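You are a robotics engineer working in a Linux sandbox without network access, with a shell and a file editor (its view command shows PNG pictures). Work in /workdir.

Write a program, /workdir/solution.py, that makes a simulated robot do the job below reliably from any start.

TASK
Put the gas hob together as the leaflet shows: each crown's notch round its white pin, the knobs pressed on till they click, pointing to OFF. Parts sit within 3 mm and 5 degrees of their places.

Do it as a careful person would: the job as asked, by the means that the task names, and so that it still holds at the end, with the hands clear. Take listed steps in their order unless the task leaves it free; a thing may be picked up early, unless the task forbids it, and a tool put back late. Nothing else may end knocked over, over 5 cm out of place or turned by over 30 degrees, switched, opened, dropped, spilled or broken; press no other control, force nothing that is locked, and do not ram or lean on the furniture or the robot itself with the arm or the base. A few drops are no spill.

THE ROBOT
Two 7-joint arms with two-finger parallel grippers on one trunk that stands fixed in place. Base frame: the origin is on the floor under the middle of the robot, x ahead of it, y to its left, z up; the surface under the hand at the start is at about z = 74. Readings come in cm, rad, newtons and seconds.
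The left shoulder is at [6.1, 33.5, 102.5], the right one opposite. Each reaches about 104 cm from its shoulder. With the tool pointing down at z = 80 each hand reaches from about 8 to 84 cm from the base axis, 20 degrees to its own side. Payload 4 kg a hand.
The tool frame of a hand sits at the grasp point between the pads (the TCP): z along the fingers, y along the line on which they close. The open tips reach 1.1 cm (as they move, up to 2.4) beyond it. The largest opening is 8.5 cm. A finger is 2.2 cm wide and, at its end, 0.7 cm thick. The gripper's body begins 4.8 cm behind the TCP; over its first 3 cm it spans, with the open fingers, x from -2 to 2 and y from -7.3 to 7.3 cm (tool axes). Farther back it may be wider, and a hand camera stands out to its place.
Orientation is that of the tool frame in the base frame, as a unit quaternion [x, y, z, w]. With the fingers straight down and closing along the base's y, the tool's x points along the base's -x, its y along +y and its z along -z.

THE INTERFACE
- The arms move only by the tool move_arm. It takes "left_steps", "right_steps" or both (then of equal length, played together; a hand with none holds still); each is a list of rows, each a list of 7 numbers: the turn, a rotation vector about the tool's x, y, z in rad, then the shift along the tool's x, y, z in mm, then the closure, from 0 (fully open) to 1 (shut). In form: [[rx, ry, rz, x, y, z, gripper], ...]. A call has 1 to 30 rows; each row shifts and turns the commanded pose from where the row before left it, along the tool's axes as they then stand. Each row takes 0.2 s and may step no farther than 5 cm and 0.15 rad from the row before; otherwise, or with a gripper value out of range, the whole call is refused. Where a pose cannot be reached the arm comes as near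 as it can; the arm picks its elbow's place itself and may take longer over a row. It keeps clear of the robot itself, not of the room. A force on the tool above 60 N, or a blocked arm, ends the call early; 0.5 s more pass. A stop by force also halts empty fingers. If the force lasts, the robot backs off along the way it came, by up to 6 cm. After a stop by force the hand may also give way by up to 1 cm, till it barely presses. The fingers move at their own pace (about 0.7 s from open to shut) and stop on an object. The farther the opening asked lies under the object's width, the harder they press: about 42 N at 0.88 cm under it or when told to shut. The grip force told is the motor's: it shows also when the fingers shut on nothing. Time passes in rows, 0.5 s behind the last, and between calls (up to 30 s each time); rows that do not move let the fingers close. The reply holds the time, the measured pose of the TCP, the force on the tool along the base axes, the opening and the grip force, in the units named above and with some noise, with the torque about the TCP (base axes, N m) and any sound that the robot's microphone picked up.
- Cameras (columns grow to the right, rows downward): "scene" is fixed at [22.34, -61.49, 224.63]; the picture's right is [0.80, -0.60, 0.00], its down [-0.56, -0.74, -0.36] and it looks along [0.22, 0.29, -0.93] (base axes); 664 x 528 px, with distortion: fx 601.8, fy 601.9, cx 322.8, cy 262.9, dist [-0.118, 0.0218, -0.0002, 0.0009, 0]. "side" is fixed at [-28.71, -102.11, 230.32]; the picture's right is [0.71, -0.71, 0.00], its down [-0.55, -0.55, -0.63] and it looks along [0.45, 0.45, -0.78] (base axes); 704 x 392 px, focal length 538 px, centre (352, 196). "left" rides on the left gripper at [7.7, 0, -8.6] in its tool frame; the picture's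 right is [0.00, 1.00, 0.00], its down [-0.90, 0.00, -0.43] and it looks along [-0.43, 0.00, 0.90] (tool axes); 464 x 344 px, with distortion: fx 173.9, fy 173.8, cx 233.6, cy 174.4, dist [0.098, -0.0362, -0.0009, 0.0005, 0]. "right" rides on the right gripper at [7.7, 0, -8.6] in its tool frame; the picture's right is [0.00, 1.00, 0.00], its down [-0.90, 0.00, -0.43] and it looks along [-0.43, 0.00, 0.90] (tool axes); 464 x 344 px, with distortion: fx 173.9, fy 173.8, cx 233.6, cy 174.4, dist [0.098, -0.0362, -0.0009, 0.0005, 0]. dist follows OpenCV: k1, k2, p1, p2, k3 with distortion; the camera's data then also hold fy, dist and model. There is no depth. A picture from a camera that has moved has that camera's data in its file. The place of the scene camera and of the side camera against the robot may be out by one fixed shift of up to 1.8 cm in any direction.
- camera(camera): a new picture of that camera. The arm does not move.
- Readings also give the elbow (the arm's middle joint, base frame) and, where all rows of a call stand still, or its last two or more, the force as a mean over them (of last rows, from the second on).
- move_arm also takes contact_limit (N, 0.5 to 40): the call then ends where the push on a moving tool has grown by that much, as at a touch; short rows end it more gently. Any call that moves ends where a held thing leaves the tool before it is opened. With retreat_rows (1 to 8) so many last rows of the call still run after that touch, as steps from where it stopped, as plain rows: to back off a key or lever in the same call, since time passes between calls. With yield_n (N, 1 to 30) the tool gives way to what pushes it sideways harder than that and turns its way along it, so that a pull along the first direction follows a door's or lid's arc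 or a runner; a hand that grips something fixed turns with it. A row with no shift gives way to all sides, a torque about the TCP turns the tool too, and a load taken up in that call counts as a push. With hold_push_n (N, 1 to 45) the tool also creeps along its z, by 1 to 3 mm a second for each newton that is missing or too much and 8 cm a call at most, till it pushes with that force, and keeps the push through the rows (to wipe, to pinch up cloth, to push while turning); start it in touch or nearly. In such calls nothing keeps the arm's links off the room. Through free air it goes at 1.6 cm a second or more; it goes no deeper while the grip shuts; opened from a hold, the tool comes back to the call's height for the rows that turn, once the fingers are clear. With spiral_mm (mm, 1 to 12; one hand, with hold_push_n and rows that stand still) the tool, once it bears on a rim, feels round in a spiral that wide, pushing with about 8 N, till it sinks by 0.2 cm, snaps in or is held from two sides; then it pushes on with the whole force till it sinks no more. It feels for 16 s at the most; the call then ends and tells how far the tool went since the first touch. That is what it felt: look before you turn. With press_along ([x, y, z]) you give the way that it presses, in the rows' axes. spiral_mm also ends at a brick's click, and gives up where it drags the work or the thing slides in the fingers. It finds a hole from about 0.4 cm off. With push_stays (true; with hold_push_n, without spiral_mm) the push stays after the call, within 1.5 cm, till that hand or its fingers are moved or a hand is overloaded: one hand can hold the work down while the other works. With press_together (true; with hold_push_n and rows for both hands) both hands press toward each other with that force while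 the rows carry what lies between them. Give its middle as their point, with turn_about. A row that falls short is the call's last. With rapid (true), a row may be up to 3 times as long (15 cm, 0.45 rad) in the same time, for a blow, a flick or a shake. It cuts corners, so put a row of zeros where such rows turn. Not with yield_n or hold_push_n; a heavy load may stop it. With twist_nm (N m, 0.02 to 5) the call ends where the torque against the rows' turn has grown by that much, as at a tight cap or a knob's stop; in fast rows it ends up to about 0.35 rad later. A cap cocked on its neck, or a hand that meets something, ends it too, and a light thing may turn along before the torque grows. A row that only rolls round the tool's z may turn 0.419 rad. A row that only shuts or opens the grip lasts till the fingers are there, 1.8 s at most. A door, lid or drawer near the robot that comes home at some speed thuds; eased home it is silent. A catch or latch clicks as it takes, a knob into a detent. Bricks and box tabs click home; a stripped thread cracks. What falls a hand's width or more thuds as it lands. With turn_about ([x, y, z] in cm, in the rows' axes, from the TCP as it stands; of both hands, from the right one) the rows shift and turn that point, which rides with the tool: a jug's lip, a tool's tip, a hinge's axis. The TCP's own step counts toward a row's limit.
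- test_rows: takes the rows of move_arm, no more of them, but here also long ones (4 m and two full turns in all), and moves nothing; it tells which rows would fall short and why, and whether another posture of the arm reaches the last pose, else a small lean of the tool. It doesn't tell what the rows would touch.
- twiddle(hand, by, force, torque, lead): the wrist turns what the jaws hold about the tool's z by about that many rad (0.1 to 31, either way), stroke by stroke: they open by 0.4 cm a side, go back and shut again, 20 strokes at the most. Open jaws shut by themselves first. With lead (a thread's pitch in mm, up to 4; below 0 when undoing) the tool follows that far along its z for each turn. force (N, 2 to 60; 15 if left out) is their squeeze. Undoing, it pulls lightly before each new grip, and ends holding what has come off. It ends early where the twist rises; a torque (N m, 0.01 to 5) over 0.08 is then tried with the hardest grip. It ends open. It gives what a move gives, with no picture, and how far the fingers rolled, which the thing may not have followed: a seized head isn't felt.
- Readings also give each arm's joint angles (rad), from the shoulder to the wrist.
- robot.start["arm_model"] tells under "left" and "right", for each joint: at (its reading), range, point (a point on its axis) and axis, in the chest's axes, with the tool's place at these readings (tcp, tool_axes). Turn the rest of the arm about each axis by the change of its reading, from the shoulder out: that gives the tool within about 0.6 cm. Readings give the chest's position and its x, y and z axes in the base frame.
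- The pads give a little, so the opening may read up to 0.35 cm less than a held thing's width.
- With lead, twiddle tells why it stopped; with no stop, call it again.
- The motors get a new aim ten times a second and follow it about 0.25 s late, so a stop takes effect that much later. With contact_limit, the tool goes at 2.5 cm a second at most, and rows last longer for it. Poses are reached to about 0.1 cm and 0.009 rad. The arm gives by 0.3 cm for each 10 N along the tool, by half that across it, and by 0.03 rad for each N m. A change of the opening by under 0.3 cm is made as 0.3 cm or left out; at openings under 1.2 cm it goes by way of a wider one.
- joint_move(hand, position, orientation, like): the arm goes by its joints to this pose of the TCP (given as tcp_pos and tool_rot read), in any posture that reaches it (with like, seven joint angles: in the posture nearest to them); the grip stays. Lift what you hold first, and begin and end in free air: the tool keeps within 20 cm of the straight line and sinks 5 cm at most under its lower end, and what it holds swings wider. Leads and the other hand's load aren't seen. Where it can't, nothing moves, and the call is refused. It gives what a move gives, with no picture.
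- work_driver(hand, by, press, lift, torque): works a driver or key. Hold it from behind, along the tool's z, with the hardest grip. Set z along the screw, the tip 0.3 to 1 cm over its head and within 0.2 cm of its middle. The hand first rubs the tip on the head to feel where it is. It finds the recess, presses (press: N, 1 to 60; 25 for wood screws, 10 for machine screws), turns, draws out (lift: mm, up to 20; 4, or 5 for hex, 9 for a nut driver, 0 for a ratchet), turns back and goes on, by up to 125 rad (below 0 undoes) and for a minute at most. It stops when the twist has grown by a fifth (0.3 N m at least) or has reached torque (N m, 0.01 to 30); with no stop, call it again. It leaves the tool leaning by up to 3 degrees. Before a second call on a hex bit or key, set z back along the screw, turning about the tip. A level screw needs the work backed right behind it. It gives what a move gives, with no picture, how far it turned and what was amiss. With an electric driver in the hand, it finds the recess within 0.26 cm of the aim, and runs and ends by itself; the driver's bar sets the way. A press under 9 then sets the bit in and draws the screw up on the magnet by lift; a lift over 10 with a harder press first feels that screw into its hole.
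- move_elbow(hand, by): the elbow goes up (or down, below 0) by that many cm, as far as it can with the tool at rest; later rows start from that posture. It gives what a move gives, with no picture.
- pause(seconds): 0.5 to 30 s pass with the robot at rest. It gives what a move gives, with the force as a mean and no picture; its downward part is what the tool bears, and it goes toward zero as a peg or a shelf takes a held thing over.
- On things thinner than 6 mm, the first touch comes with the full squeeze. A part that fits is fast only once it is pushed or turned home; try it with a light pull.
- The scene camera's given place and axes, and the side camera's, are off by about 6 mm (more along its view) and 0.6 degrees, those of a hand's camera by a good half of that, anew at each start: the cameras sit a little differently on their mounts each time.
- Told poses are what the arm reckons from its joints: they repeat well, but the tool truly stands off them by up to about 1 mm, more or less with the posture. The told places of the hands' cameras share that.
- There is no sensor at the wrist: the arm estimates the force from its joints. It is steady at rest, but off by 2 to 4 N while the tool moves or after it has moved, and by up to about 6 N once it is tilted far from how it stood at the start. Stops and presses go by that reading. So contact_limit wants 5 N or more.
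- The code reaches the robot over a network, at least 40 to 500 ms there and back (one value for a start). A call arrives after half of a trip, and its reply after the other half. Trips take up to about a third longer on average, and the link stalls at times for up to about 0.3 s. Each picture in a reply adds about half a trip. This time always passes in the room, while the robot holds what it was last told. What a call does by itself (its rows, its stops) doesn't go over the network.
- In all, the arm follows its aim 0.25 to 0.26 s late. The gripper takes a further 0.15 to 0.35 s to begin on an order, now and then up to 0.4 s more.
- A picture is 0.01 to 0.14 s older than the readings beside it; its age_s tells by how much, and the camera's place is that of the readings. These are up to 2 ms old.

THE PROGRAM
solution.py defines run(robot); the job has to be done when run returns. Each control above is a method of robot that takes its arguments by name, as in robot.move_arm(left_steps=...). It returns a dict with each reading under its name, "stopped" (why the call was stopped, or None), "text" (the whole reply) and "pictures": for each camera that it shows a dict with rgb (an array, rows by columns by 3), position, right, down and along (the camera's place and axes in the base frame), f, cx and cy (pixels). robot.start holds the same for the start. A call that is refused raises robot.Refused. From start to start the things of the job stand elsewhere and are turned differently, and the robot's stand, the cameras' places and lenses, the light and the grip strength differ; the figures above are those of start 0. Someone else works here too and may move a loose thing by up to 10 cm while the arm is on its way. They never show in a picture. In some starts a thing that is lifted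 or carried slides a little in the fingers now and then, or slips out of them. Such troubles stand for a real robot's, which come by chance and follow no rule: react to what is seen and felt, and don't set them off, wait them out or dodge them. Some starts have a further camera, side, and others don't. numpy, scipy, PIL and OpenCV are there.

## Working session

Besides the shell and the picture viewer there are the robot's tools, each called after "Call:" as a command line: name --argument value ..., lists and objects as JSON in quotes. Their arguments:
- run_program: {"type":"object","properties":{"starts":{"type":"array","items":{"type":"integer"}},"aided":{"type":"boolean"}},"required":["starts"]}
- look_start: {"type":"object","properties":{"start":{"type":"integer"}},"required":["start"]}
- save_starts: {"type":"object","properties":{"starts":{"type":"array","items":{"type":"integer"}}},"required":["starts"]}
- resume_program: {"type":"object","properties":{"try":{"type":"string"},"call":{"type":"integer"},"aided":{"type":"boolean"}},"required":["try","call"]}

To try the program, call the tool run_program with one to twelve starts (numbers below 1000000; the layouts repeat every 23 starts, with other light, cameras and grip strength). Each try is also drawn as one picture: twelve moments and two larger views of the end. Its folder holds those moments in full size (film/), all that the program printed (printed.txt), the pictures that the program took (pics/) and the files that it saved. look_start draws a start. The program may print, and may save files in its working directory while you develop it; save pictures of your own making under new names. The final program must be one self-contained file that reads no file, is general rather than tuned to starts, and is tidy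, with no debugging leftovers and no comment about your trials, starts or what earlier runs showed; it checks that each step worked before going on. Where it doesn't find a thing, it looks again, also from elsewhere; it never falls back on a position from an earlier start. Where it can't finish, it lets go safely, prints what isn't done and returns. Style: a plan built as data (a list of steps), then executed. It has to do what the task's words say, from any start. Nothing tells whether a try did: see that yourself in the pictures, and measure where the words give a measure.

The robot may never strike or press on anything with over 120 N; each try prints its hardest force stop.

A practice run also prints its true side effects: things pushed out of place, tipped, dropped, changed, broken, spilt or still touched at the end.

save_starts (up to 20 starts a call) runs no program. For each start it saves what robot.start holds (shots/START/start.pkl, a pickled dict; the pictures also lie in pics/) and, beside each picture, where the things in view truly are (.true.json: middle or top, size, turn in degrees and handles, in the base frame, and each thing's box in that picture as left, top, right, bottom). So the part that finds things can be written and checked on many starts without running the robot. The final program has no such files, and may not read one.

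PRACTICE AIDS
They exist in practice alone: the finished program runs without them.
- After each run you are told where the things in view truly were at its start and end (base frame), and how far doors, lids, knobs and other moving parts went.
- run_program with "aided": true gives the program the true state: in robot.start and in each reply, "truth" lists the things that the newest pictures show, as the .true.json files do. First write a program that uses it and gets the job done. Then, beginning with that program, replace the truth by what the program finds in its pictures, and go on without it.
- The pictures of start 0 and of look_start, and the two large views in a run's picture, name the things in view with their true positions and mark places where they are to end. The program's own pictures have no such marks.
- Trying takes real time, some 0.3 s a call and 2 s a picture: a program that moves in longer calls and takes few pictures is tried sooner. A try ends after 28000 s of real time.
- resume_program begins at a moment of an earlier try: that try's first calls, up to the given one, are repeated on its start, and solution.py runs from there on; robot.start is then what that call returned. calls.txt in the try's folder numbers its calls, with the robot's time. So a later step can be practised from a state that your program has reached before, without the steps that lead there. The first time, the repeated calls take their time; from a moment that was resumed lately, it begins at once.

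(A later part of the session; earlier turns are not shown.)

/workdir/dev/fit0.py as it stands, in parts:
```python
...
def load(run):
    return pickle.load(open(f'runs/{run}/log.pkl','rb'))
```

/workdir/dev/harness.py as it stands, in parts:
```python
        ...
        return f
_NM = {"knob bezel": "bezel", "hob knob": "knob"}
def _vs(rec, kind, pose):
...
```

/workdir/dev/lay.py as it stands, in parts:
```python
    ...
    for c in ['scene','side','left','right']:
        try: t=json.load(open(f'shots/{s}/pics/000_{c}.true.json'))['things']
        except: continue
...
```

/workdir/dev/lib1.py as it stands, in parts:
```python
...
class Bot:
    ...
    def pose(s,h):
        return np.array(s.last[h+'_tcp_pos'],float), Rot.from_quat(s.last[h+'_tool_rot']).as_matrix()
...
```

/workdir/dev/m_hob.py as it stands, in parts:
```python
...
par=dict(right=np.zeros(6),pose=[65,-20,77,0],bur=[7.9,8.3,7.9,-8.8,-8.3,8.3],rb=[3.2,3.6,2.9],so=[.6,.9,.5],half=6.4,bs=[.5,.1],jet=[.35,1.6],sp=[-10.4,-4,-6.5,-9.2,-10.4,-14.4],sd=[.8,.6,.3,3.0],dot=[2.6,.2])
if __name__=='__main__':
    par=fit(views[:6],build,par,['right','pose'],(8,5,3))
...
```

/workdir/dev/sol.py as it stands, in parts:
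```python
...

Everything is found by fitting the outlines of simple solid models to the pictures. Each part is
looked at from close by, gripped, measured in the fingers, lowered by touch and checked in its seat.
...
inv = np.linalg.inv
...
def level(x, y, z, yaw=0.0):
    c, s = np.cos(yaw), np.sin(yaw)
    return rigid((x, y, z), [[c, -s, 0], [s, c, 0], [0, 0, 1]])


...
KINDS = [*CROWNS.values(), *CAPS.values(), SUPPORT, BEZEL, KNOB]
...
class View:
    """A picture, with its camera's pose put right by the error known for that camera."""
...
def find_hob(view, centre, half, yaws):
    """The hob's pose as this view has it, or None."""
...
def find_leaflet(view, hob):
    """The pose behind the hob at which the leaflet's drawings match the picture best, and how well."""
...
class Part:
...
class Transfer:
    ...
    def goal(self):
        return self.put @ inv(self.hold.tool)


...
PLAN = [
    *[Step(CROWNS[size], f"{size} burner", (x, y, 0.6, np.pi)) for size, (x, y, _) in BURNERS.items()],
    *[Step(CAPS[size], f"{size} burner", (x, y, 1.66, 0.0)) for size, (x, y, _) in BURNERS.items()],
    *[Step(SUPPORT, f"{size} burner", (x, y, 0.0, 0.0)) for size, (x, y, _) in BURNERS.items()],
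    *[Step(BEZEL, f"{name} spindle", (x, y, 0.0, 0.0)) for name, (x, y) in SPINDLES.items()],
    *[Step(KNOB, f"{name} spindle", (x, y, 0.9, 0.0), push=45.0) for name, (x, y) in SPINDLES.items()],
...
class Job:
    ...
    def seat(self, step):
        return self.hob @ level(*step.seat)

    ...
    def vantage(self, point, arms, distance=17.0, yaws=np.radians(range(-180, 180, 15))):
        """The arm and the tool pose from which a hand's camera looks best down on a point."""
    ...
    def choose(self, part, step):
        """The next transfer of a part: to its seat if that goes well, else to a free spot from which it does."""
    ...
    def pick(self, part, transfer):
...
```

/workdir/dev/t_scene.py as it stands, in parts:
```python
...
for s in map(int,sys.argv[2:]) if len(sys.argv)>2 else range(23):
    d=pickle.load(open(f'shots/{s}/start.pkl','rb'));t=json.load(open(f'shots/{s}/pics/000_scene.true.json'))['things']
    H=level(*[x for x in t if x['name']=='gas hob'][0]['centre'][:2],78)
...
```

```bash
cd /workdir; cat > dev/t_plan.py <<'E'
from sol import *
import pickle,json,time,sys
NM={'knob bezel':'bezel','hob knob':'knob'}
K={k.name:k for k in KINDS}
class R: pass
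def world(s):
    r=R();r.start=pickle.load(open(f'shots/{s}/start.pkl','rb'));j=Job(r)
    T={}
    for c in ['scene','side','left','right']:
        try: t=json.load(open(f'shots/{s}/pics/000_{c}.true.json'))['things']
        except: continue
        for x in t: T[(x['name'],tuple(x['centre']))]=x
    for x in T.values():
        if x['name']=='gas hob': j.hob=level(*x['centre'][:2],78);continue
        k=K[NM.get(x['name'],x['name'].replace(' burner',''))]
        j.loose.append(Part(k,level(*x['centre'][:2],74,np.radians(x['yaw']+{'crown':-90,'knob':90}.get(k.family,0)))))
    j.leaflet=j.hob@level(25,0,-4)
    v=View(r.start['pictures']['scene']);h=find_hob(v,(65,-5),50,np.arange(-np.pi,np.pi,np.pi/36))
    if h is not None:
        v.pose=j.hob@inv(h)@v.pose;j.leaflet,_=find_leaflet(v,j.hob)
    return j
if __name__=='__main__':
  for s in map(int,sys.argv[1:]) if len(sys.argv)>1 else range(23):
    j=world(s);out=[];t0=time.time()
    for step in PLAN:
        o=''
        for _ in range(3):
            p=max((p for p in j.loose if p.kind is step.kind),key=lambda p:p.pose[1,3])
            try:
                j.vantage(p.pose[:3,3]+(0,0,p.kind.height),j.arms)
                t=j.choose(p,step)
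            except Trouble as e: o+='FAIL '+str(e);break
            j.loose.remove(p)
            o+=f"{t.arm.side[0].upper()}{np.degrees(np.arcsin(t.pick[2,0])):.0f}({t.cost:.1f})"
            if t.final: j.seated[step]=Part(step.kind,j.seat(step));break
            o+='>'+('P' if t.goal[2,3]>77 else 'T')+'>';j.loose.append(Part(p.kind,t.goal))
        out.append(o)
    print(s,j.hob[:2,3],' '.join(out),round(time.time()-t0))
E
python3 dev/t_plan.py
```

```text
0 [ 65. -20.] R20(1.2) L-10(0.8) L0(0.1)>T>R0(0.4) R10(0.2) R0(0.0) R10(0.2) L20(1.3) L0(0.2) R30(2.2) R0(0.1) R20(1.4) R0(0.1) R0(0.3) R0(0.2) R0(0.0) 4
1 [ 65. -10.] L20(1.2) L0(0.6) L30(1.4)>T>R10(0.4) R10(0.7) R0(0.0) R10(0.2) L10(0.7) L0(0.0) R10(0.2) L50(3.9) R0(0.1) R0(0.1) R0(0.2) R0(0.4) R10(0.2) 4
2 [65. -5.] L10(0.9) L20(0.9)>P>L-0(0.2) R20(1.5) R20(0.7) R0(0.0) R10(0.2) L10(0.3) L0(0.0) R10(0.2) L0(0.1) R0(0.1) R0(0.1) R0(0.1)>T>L0(0.2) R0(0.2) R0(0.1) 5
3 [ 65. -10.] L20(1.6) L0(0.2) L0(0.2)>T>R10(0.4) R30(1.4) R0(0.0) R10(0.2) R10(0.5) L0(0.1) R20(0.7) L10(0.3) R0(0.1) R0(0.1) R0(0.2) R0(0.2) R0(0.1) 3
4 [ 65. -15.] L20(1.8) L40(3.3) L40(2.8) R20(1.1) R0(0.0) R10(0.2) L20(0.8) R0(0.1) R0(0.0) R10(0.3) R0(0.1) R10(0.3) R20(1.4)>T>R0(0.2) R0(0.2) R0(0.1) 5
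5 [65.  0.] L10(0.4) L30(3.3) L10(0.6)>T>R10(0.4) R30(1.4) R0(0.1) R10(0.3) L10(0.2) L0(0.0) R10(0.2) L0(0.1) R0(0.1) R10(0.3) L10(0.3) R0(0.2) R0(0.2)>T>L10(0.3) 7
6 [65. -5.] L10(1.1) L30(2.9) L30(2.0) R20(0.7) R10(0.2) R10(0.2) L10(0.3) L0(0.0) R10(0.2) L0(0.1) R10(0.3) R0(0.1) R0(0.0) R0(0.0) R20(1.5)>T>R-0(0.1) 3
7 [ 65. -10.] L20(1.1) L0(0.9) L30(1.9) R20(1.3) R20(0.7) R10(0.2) L20(0.7) L0(0.0) R0(0.1) L10(0.3) R0(0.1) R0(0.1) R0(0.1)>T>L10(0.4) R-10(1.2) R0(0.4) 3
8 [65. -5.] L10(0.6) L0(0.3) L30(1.7) R30(1.9) R30(1.4) R10(0.2) L10(0.3) L0(0.0) R10(0.2) L0(0.1) R30(1.6) R0(0.1) R0(0.0) R-10(1.1) R0(0.1) 1
9 [65. -5.] L-10(1.4) L0(0.6) L20(1.4) R30(1.8) R0(0.1) R10(0.2) L30(1.6) L0(0.0) R10(0.2) L0(0.1) R0(0.1) R0(0.1) R0(0.1)>T>L0(0.2) R0(0.2) R0(0.3) 3
10 [65.  0.] L10(1.0) L20(0.8) L20(1.2) R20(1.0) R0(0.1) R10(0.2) L10(0.2) L0(0.0) R10(0.2) L0(0.1) R0(0.1) R0(0.1) R0(0.0) R0(0.0) R0(0.1) 1
11 [65. -5.] L10(1.1) L30(3.6) L30(1.7) R20(0.7) R0(0.0) R20(0.7) L10(0.3) L0(0.1) R10(0.2) L0(0.1) R20(0.9) R0(0.1) R-10(0.7) R0(0.3)>T>R0(0.2) R0(0.3)>T>R0(0.2) 7
12 [65.  0.] L10(0.4) L10(0.3) L20(1.5) R30(1.4) R10(0.6) R10(0.2) L10(0.2) L0(0.0) R10(0.2) L0(0.1) R0(0.1) R0(0.1) R0(0.1) R-10(0.8) R0(0.2) 1
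13 [65.  0.] L10(0.3) L-20(1.7) L20(1.4) R30(2.0) R0(0.1) R10(0.3) L10(0.2) L10(0.3) R10(0.2) L0(0.1) R0(0.2) R0(0.1) R0(0.2) R10(0.6)>T>R0(0.0) R0(0.1) 3
14 [70. -5.] L20(1.5) L0(0.7) L50(4.1)>T>R20(0.8) R30(1.4) R10(0.2) R20(0.7) L20(0.7) L0(0.0) R30(2.1) L10(0.3) R0(0.1) R0(0.1) R0(0.6) R0(1.2) R0(0.2)>T>R0(0.3) 5
15 [65. -5.] L10(0.6) L0(0.2) L40(2.5)>P>R10(0.4) R20(0.7) R0(0.0) R20(1.0) L10(0.3) L0(0.0) R10(0.2) L0(0.1) R0(0.1) R0(0.1) R0(0.1) R40(3.0)>T>R-0(0.3) R0(0.4) 5
16 [ 65. -10.] L20(0.9) L0(0.4) R20(0.8) R30(1.4) R20(1.2) R10(0.2) L20(0.7) L0(0.0) R0(0.1) L20(0.9) R0(0.1) R0(0.1) R0(0.0) R-10(1.3) R0(1.1) 1
17 [65.  0.] L10(0.4) L0(0.1) L30(1.9) R20(0.9) R0(0.1) R10(0.2) L20(0.7) L0(0.0) R10(0.2) L0(0.1) R0(0.1) R0(0.2) R0(0.3) R0(0.2)>T>L10(0.3) R0(0.5) 3
18 [65. -5.] L10(1.2) L30(1.5)>P>R0(0.3) L30(1.6) R20(0.7) R10(0.2) R10(0.2) L10(0.4) L0(0.0) R10(0.2) L0(0.1) R0(0.1) R20(1.4) R0(0.0) R0(0.2)>T>R0(0.3) R0(0.1) 5
19 [65.  0.] L10(0.4) L10(0.9) L20(1.5) R30(1.4) R20(0.7) R10(0.3) L10(0.4) L0(0.0) R10(0.2) L0(0.1) R0(0.1) R0(0.1) R0(0.1) R0(0.2)>T>L10(0.3) R-10(1.4) 3
20 [ 65. -10.] L20(1.0) L0(0.4) L30(2.4) R10(0.7) R0(0.0) R10(0.2) R10(0.5) L0(0.1) R10(0.4) L10(0.4) R0(0.2) R0(0.1) R0(0.3) R0(0.0) R30(1.8)>T>R-0(0.2) 3
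21 [ 65. -10.] L0(0.1)>T>R20(0.8) L20(1.5) L30(2.2) R20(0.7) R20(1.3) R10(0.2) L10(0.7) L0(0.0) R0(0.1) L10(0.4) R0(0.1) R0(0.1) R0(0.0) R0(0.0) R30(2.4) 3
22 [70. -5.] L20(1.5) L0(0.4) L10(0.7)>T>R20(0.9) R30(1.4) R10(0.2) R30(1.8) L20(0.7) L0(0.0) R30(2.1) L10(0.3) R0(0.2) R20(0.8) R0(0.3)>T>R10(0.2) R0(0.2) R0(0.0) 5
```

Call:
run_program --starts '[0]' --aided true

```text
start 0: the program ran to its end; ended at 465 s after 233 calls; force stops 0; side effects: hb support1 is still touched; picture: runs/007_start0/film.png
truly, at the start (base frame, cm): small burner crown middle [49.3, 34.1, 74.8], turned 110.0 degrees; small burner cap middle [55.5, -72.1, 74.7], turned -122.0 degrees; pan support middle [62.6, 10.8, 76.3], turned -78.0 degrees; medium burner crown middle [59.0, 27.3, 74.8], turned -58.0 degrees; medium burner cap middle [67.5, -68.8, 74.7], turned 140.0 degrees; pan support middle [79.3, 11.3, 76.3], turned 0.0 degrees; large burner crown middle [68.2, 24.3, 74.8], turned 153.0 degrees; large burner cap middle [69.2, -45.5, 74.7], turned 32.0 degrees; pan support middle [86.6, -54.4, 76.3], turned 124.0 degrees; knob bezel middle [55.2, -43.0, 74.4], turned -25.0 degrees; knob bezel middle [87.2, -32.6, 74.4], turned -95.0 degrees; knob bezel middle [47.8, 13.1, 74.4], turned -86.0 degrees; hob knob middle [50.0, -59.8, 75.4], turned -85.0 degrees; hob knob middle [63.8, -57.4, 75.4], turned -35.0 degrees; hob knob middle [61.1, -50.2, 75.4], turned 156.0 degrees; gas hob middle [65.0, -20.0, 77.0], turned -90.0 degrees
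truly, at the end (base frame, cm): small burner crown middle [57.2, -11.6, 79.4], turned -91.0 degrees; small burner cap middle [57.1, -11.5, 80.3], turned -92.0 degrees; pan support middle [66.7, 1.4, 78.3], turned 40.0 degrees; medium burner crown middle [73.0, -11.5, 79.4], turned -89.0 degrees; medium burner cap middle [72.9, -11.5, 80.3], turned 155.0 degrees; pan support middle [24.2, 58.0, 99.3], turned 0.0 degrees; large burner crown middle [72.9, -28.5, 79.4], turned -89.0 degrees; large burner cap middle [72.8, -28.5, 80.3], turned 32.0 degrees; pan support middle [73.1, -11.4, 80.9], turned -90.0 degrees; knob bezel middle [55.2, -43.0, 74.4], turned -25.0 degrees; knob bezel middle [87.2, -32.6, 74.4], turned -95.0 degrees; knob bezel middle [47.8, 13.1, 74.4], turned -86.0 degrees; hob knob middle [50.0, -59.8, 75.4], turned -85.0 degrees; hob knob middle [63.8, -57.4, 75.4], turned -35.0 degrees; hob knob middle [61.1, -50.2, 75.4], turned 156.0 degrees
medium crown on the medium burner t=83.1 calls=35
small crown on the small burner t=128.9 calls=54
large crown on the large burner t=200.4 calls=87
medium cap on the medium burner t=234.2 calls=105
small cap on the small burner t=268.6 calls=122
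large cap on the large burner t=297.2 calls=138
pan support on the medium burner: the right hand fell short
pan support on the medium burner: the left hand fell short
pan support on the medium burner t=403.1 calls=184
pan support on the small burner: no pan support is to be found
pan support on the small burner: no pan support is to be found
pan support on the small burner: no pan support is to be found
pan support on the small burner: no pan support is to be found
pan support on the small burner: no pan support is to be found
pan support on the small burner: no pan support is to be found
Stopped: the pan support on the small burner could not be done.
```

```bash
cd /workdir; cut -c1-330 runs/007_start0/trace.txt | head -100
```

```text
> set_up
  #1 move_arm left n=28  t 6.3 [22.13, 58.1, 104.1] F [2.6, 1.1, 0.4] op 8.52 0.1 q [-0.67, -0.01, 0.33, 1.89, 0.0, 1.26, 1.0]  left joints allow a turn about the tool's z of: [1.92, -4.014]
  #2 move_arm right n=28  t 12.7 [21.64, -57.94, 103.94] F [1.8, 0.1, -0.5] op 8.52 0.1 q [-1.62, 0.0, -0.59, 1.88, -0.0, 1.26, 1.02]  right joints allow a turn about the tool's z of: [4.014, -1.92]
  #3 camera scene pic 1
> calibrate left
  #4 move_arm left n=22  t 19.5 [57.45, -13.22, 88.52] F [1.2, 1.3, 2.3] op 8.52 0.0 q [0.69, 1.13, -0.18, 0.48, 0.16, 1.55, -1.63]  left joints allow a turn about the tool's z of: [4.887, -1.396]
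  #5 camera left pic 2
  #6 move_arm left n=16  t 23.9 [55.35, -10.82, 89.02] F [-0.2, 0.6, 0.6] op 8.52 0.1 q [0.56, 0.98, -0.47, 0.87, 0.41, 1.31, -0.2]  left joints allow a turn about the tool's z of: [3.491, -3.142]
  #7 camera left pic 3
  #8 move_arm left n=7  t 26.5 [62.17, -17.06, 88.97] F [2.7, 0.1, 1.4] op 8.52 0.1 q [0.52, 0.92, -0.45, 1.13, 0.54, 0.69, -0.31]  left joints allow a turn about the tool's z of: [3.665, -3.665]
  #9 camera left pic 4
  #10 move_arm left n=16  t 30.9 [57.77, -12.81, 88.96] F [-1.3, -0.6, 0.9] op 8.52 0.1 q [0.58, 1.18, -0.74, 0.49, 0.68, 1.58, 1.42]  left joints allow a turn about the tool's z of: [1.571, -4.712]
  #11 camera left pic 5
< calibrate ([ 64.96 -20.18  77.97] yaw 0.02) [-0.306 -0.032  0.673 -0.002 -0.    -0.002] cpu 0.5
> calibrate right
  #12 move_arm left n=21  t 36.5 [22.59, 58.28, 103.97] F [2.4, 0.7, 2.3] op 8.52 0.1 q [-1.08, 0.01, -0.08, 1.87, -0.0, 1.26, 1.0]  left joints allow a turn about the tool's z of: [1.92, -4.014]
  #13 move_arm right n=15  t 40.8 [55.5, -21.34, 88.78] F [3.4, 1.1, 0.6] op 8.52 0.1 q [0.19, 0.62, -0.05, 1.52, 0.03, 1.0, -1.62]  right joints allow a turn about the tool's z of: [2.269, -5.411]
  #14 camera right pic 6
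  #15 move_arm right n=16  t 45.2 [52.64, -22.04, 89.02] F [3.1, -1.6, -1.1] op 8.52 0.2 q [-0.08, 0.58, -0.47, 1.67, 0.33, 0.92, -0.29]  right joints allow a turn about the tool's z of: [4.014, -4.014]
  #16 camera right pic 7
  #17 move_arm right n=7  t 47.8 [61.27, -19.93, 88.99] F [1.6, -1.0, -1.2] op 8.52 0.1 q [0.02, 0.53, -0.29, 1.87, 0.52, 0.28, -0.46]  right joints allow a turn about the tool's z of: [4.189, -4.189]
  #18 camera right pic 8
  #19 move_arm right n=16  t 52.2 [55.49, -21.25, 88.98] F [0.9, 0.6, 0.0] op 8.52 0.0 q [-0.29, 0.83, -0.97, 1.5, 0.72, 1.19, 1.04]  right joints allow a turn about the tool's z of: [5.411, -2.269]
  #20 camera right pic 9
< calibrate ([ 65.01 -20.01  78.03] yaw -0.04) [-0.48  -0.024 -0.412  0.002 -0.001  0.005] cpu 0.5
> take_in view [ 64.981 -20.097] 70
< take_in [<pan support [79.25 11.22 74.  ] yaw -0.3 tilt 0.0 s 1.00>, <pan support [ 86.52 -54.5   74.  ] yaw 34.3 tilt 0.0 s 1.00>, <pan support [62.59 10.69 74.  ] yaw 12.2 tilt 0.0 s 1.00>, <large cap [ 69.23 -45.57  74.  ] yaw -2.5 tilt 0.0 s 1.00>, <medium cap [ 67.53 -68.92  74.  ] yaw 0.5 tilt 0.0 s 1.00>, <small cap [ 5
< set_up   cpu 3.2
> do medium crown on the medium burner
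> locate medium crown
  #21 move_arm right n=15  t 57.7 [55.33, 23.68, 81.48] F [0.9, 0.4, -0.1] op 8.52 0.1 q [0.69, 1.17, -0.56, 0.77, 0.62, 1.07, -0.33]  right joints allow a turn about the tool's z of: [3.142, -3.491]
  #22 camera right pic 10
> take_in view [58.976 27.389] 16
< take_in [<small crown [49.34 34.13 74.  ] yaw 21.0 tilt 0.0 s 0.82>, <large crown [68.14 24.32 74.  ] yaw 62.4 tilt 0.0 s 0.79>, <medium crown [58.96 27.31 74.  ] yaw -148.4 tilt 0.0 s 0.60>]  cpu 0.2
< locate <medium crown [58.96 27.31 74.  ] yaw -148.4 tilt 0.0 s 0.60> truth [59.0, 27.3, 74.8] yaw -58.0 tilt 0 ERR [-0.04  0.01 -0.  ] dyaw -0.4 cpu 0.3
> choose <medium crown [58.96 27.31 74.  ] yaw -148.4 tilt 0.0 s 0.60> medium crown on the medium burner
< choose <right cost 1.24 final True w 5.3 lean 20 pick [58.7 27.1 76.6] yaw 47 put [ 72.7 -11.7  81.2] yaw 15>  cpu 0.1
> pick <medium crown [58.96 27.31 74.  ] yaw -148.4 tilt 0.0 s 0.60> <right cost 1.24 final True w 5.3 lean 20 pick [58.7 27.1 76.6] yaw 47 put [ 72.7 -11.7  81.2] yaw 15>
  #23 move_arm right n=7  t 60.8 [58.75, 27.08, 81.66] F [2.0, -0.4, -0.1] op 8.52 0.0 q [0.72, 1.23, -0.56, 0.63, 0.63, 1.03, -0.26]  right joints allow a turn about the tool's z of: [2.967, -3.316]
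  #24 camera right pic 11
  #25 move_arm right n=1  t 62.7 [58.73, 27.09, 81.67] F [2.0, -0.3, 0.0] op 6.53 0.1 q [0.72, 1.23, -0.56, 0.63, 0.63, 1.03, -0.26]  right joints allow a turn about the tool's z of: [2.967, -3.316]
  #26 move_arm right n=15 {'contact_limit': 8.0} t 66.5 [58.8, 27.1, 76.54] F [3.1, -1.1, 0.8] op 6.53 0.0 q [0.72, 1.29, -0.53, 0.66, 0.64, 0.94, -0.28]  right joints allow a turn about the tool's z of: [2.967, -3.491]
  #27 move_arm right n=1  t 68.5 [58.78, 27.11, 76.57] F [3.1, -0.7, 1.2] op 5.2 41.0 q [0.72, 1.29, -0.53, 0.66, 0.64, 0.94, -0.28]  right joints allow a turn about the tool's z of: [2.967, -3.491]
< pick   cpu 0.1
> put <right cost 1.24 final True w 5.3 lean 20 pick [58.7 27.1 76.6] yaw 47 put [ 72.7 -11.7  81.2] yaw 15> medium crown on the medium burner
  #28 move_arm right n=23  t 74.0 [72.81, -11.61, 83.19] F [2.0, -0.6, -1.4] op 5.2 41.4 q [0.09, 0.95, -0.47, 1.22, 0.61, 0.74, -0.45]  right joints allow a turn about the tool's z of: [3.665, -3.84]
> regard right
  #29 camera right pic 12
< regard ([ 64.97 -20.05  78.06] yaw -0.01) held <medium crown [ 72.96 -11.63  80.43] yaw -179.8 tilt 3.6 s 0.81> in hand [-0.856 -0.013  2.658] truth [73.1, -11.6, 81.4] yaw -89.0 tilt 0 ERR [-0.09 -0.01 -0.17] dyaw -0.8 cpu 0.1
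  #30 move_arm right n=2  t 75.6 [72.67, -11.63, 83.54] F [4.1, -0.2, -1.4] op 5.2 41.6 q [0.09, 0.91, -0.45, 1.31, 0.63, 0.63, -0.49]  right joints allow a turn about the tool's z of: [3.665, -3.84]
  #31 move_arm right n=9 {'contact_limit': 6.0} t 78.1 [72.64, -11.59, 81.33] F [2.2, -2.1, -0.1] op 5.2 41.7 q [0.1, 0.94, -0.42, 1.32, 0.65, 0.58, -0.51]  right joints allow a turn about the tool's z of: [3.665, -3.84]
  #32 move_arm right n=1  t 79.5 [72.6, -11.62, 81.16] F [3.3, -1.1, -0.5] op 6.53 0.0 q [0.1, 0.94, -0.42, 1.33, 0.65, 0.58, -0.52]  right joints allow a turn about the tool's z of: [3.665, -3.84]
  #33 move_arm right n=5  t 81.3 [72.59, -11.63, 84.18] F [0.3, -0.2, 0.0] op 6.53 0.0 q [0.09, 0.9, -0.45, 1.31, 0.62, 0.64, -0.48]  right joints allow a turn about the tool's z of: [3.665, -3.84]
< put <medium crown [ 72.9  -11.49  78.55] yaw -179.8 tilt 0.5 s 1.00> truth [73.0, -11.5, 79.4] yaw -89.0 tilt 0 ERR [-0.1   0.01 -0.05] dyaw -0.8 cpu 0.1
> inspect medium crown on the medium burner right
  #34 move_arm right n=5  t 83.1 [67.96, -12.88, 86.01] F [2.2, -0.8, 1.1] op 8.52 0.1 q [0.06, 0.87, -0.52, 1.28, 0.56, 0.87, -0.44]  right joints allow a turn about the tool's z of: [3.665, -3.84]
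  #35 camera right pic 13
< inspect <medium crown [ 73.01 -11.49  78.71] yaw -178.7 tilt 1.2 s 0.73> truth [73.0, -11.5, 79.4] yaw -89.0 tilt 0 ERR [0.   0.   0.11] dyaw 0.3 cpu 0.1
< do   cpu 0.6
> do small crown on the small burner
> locate small crown
  #36 move_arm right n=15  t 87.3 [46.75, 29.61, 81.37] F [1.5, -1.0, 2.9] op 8.52 0.1 q [0.79, 1.17, -0.64, 0.8, 0.67, 1.06, -0.23]  right joints allow a turn about the tool's z of: [3.316, -3.316]
  #37 camera right pic 14
> take_in view [49.343 34.134] 16
< take_in [<small crown [49.34 34.14 74.  ] yaw 20.0 tilt 0.0 s 0.64>]  cpu 0.1
< locate <small crown [49.34 34.14 74.  ] yaw 20.0 tilt 0.0 s 0.64> truth [49.3, 34.1, 74.8] yaw 110.0 tilt 0 ERR [ 0.04  0.04 -0.  ] dyaw 0.0 cpu 0.1
> choose <small crown [49.34 34.14 74.  ] yaw 20.0 tilt 0.0 s 0.64> small crown on the small burner
< choose <left cost 0.77 final True w 4.6 lean -10 pick [49.5 34.2 76.6] yaw 35 put [ 57.  -11.6  81.2] yaw -165>  cpu 0.1
> pick <small crown [49.34 34.14 74.  ] yaw 20.0 tilt 0.0 s 0.64> <left cost 0.77 final True w 4.6 lean -10 pick [49.5 34.2 76.6] yaw 35 put [ 57.  -11.6  81.2] yaw -165>
  #38 move_arm right n=25  t 93.7 [21.58, -57.96, 103.73] F [3.1, -0.1, 0.9] op 8.52 0.1 q [-0.98, -0.01, 0.04, 1.9, -0.0, 1.25, 1.02]  right joints allow a turn about the tool's z of: [4.014, -1.92]
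  #39 move_arm left n=14  t 97.3 [49.43, 34.11, 81.7] F [3.4, -0.5, 1.8] op 8.52 0.0 q [-0.17, 0.69, -0.12, 1.7, -0.01, 0.91, -0.53]  left joints allow a turn about the tool's z of: [4.538, -3.491]
  #40 camera left pic 15
  #41 move_arm left n=1  t 99.1 [49.43, 34.12, 81.73] F [3.3, -0.4, 1.7] op 5.85 0.1 q [-0.17, 0.69, -0.13, 1.7, -0.01, 0.91, -0.53]  left joints allow a turn about the tool's z of: [4.538, -3.491]
  #42 move_arm left n=2  t 100.2 [49.5, 34.03, 81.63] F [3.2, -0.4, 1.6] op 5.85 0.0 q [-0.17, 0.69, -0.12, 1.7, -0.02, 0.9, -0.53]  left joints allow a turn about the tool's z of: [4.538, -3.491]
  #43 move_arm left n=15 {'contact_limit': 8.0} t 104.0 [49.48, 34.05, 76.5] F [3.3, 0.0, 3.0] op 5.85 0.1 q [-0.16, 0.79, -0.11, 1.73, -0.01, 0.78, -0.52]  left joints allow a turn about the tool's z of: [4.538, -3.491]
  #44 move_arm left n=1  t 106.1 [49.5, 34.07, 76.54] F [3.3, 0.1, 2.7] op 4.52 41.7 q [-0.16, 0.78, -0.11, 1.73, -0.01, 0.78, -0.52]  left joints allow a turn about the tool's z of: [4.538, -3.491]
< pick   cpu 0.1
> put <left cost 0.77 final True w 4.6 lean -10 pick [49.5 34.2 76.6] yaw 35 put [ 57.  -11.6  81.2] yaw -165> small crown on the small burner
  #45 move_arm left n=21  t 111.3 [50.5, 16.95, 83.69] F [0.1, 0.5, -1.3] op 4.52 41.3 q [0.14, 0.77, -0.47, 1.55, 0.48, 1.09, 0.34]  left joints allow a turn about the tool's z of: [3.142, -4.712]
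  #46 move_arm left n=18  t 115.6 [57.07, -11.71, 83.09] F [-0.8, 0.6, 1.0] op 4.52 41.8 q [0.53, 1.12, -0.75, 0.9, 0.87, 1.29, 1.71]  left joints allow a turn about the tool's z of: [1.396, -5.411]
> regard left
  #47 camera left pic 16
< regard ([ 64.92 -20.17  77.99] yaw -0.05) held <small crown [ 57.11 -11.84  80.51] yaw -179.7 tilt 1.0 s 0.77> in hand [ 0.419 -0.155  2.56 ] truth [57.2, -11.7, 81.4] yaw -91.0 tilt 0 ERR [-0.1  -0.14 -0.09] dyaw 1.3 cpu 0.1
  #48 move_arm left n=2  t 117.2 [57.13, -11.46, 83.29] F [0.6, 0.0, 1.8] op 4.52 40.8 q [0.52, 1.13, -0.76, 0.89, 0.86, 1.3, 1.74]  left joints allow a turn about the tool's z of: [1.396, -5.411]
  #49 move_arm left n=2  t 118.4 [57.09, -11.57, 83.31] F [0.4, -0.2, 1.5] op 4.52 41.3 q [0.53, 1.13, -0.76, 0.89, 0.86, 1.3, 1.73]  left joints allow a turn about the tool's z of: [1.396, -5.411]
  #50 move_arm left n=9 {'contact_limit': 6.0} t 121.0 [57.13, -11.59, 81.15] F [0.8, 0.1, 3.8] op 4.52 41.3 q [0.52, 1.15, -0.75, 0.92, 0.88, 1.26, 1.71]  left joints allow a turn about the tool's z of: [1.396, -5.411]
  #51 move_arm left n=1  t 122.3 [57.1, -11.57, 80.93] F [0.5, 1.2, 1.6] op 5.85 0.1 q [0.52, 1.15, -0.75, 0.92, 0.89, 1.26, 1.71]  left joints allow a turn about the tool's z of: [1.396, -5.411]
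  #52 move_arm left n=5  t 124.1 [57.1, -11.5, 84.0] F [0.0, -0.6, -1.0] op 5.85 0.1 q [0.52, 1.12, -0.76, 0.9, 0.86, 1.31, 1.73]  left joints allow a turn about the tool's z of: [1.396, -5.411]
< put <small crown [ 57.19 -11.72  78.56] yaw 179.8 tilt 0.3 s 1.00> truth [57.2, -11.6, 79.4] yaw -91.0 tilt 0 ERR [-0.01 -0.12 -0.04] dyaw 0.8 cpu 0.1
> inspect small crown on the small burner left
  #53 move_arm left n=20  t 128.9 [53.36, -7.99, 85.98] F [1.5, 0.1, 2.0] op 8.52 0.0 q [0.46, 0.8, -0.43, 1.39, 0.41, 0.78, -0.22]  left joints allow a turn about the tool's z of: [3.665, -3.84]
  #54 camera left pic 17
< inspect <small crown [ 57.1  -11.75  78.66] yaw 178.5 tilt 0.8 s 0.77> truth [57.2, -11.6, 79.4] yaw -91.0 tilt 0 ERR [-0.1  -0.16  0.06] dyaw -0.5 cpu 0.1
< do   cpu 0.5
> do large crown on the large burner
> locate large crown
  #55 move_arm left n=12  t 132.5 [63.05, 24.38, 81.52] F [1.0, -0.1, 2.5] op 8.52 0.1 q [0.05, 0.74, -0.19, 1.63, 0.32, 0.55, -0.43]  left joints allow a turn about the tool's z of: [4.189, -3.665]
  #56 camera left pic 18
> take_in view [68.143 24.324] 16
< take_in [<pan support [57.93 13.2  74.  ] yaw 11.3 tilt 0.0 s 0.94>, <large crown [68.1  24.13 74.  ] yaw 63.6 tilt 0.0 s 0.60>]  cpu 0.3
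```

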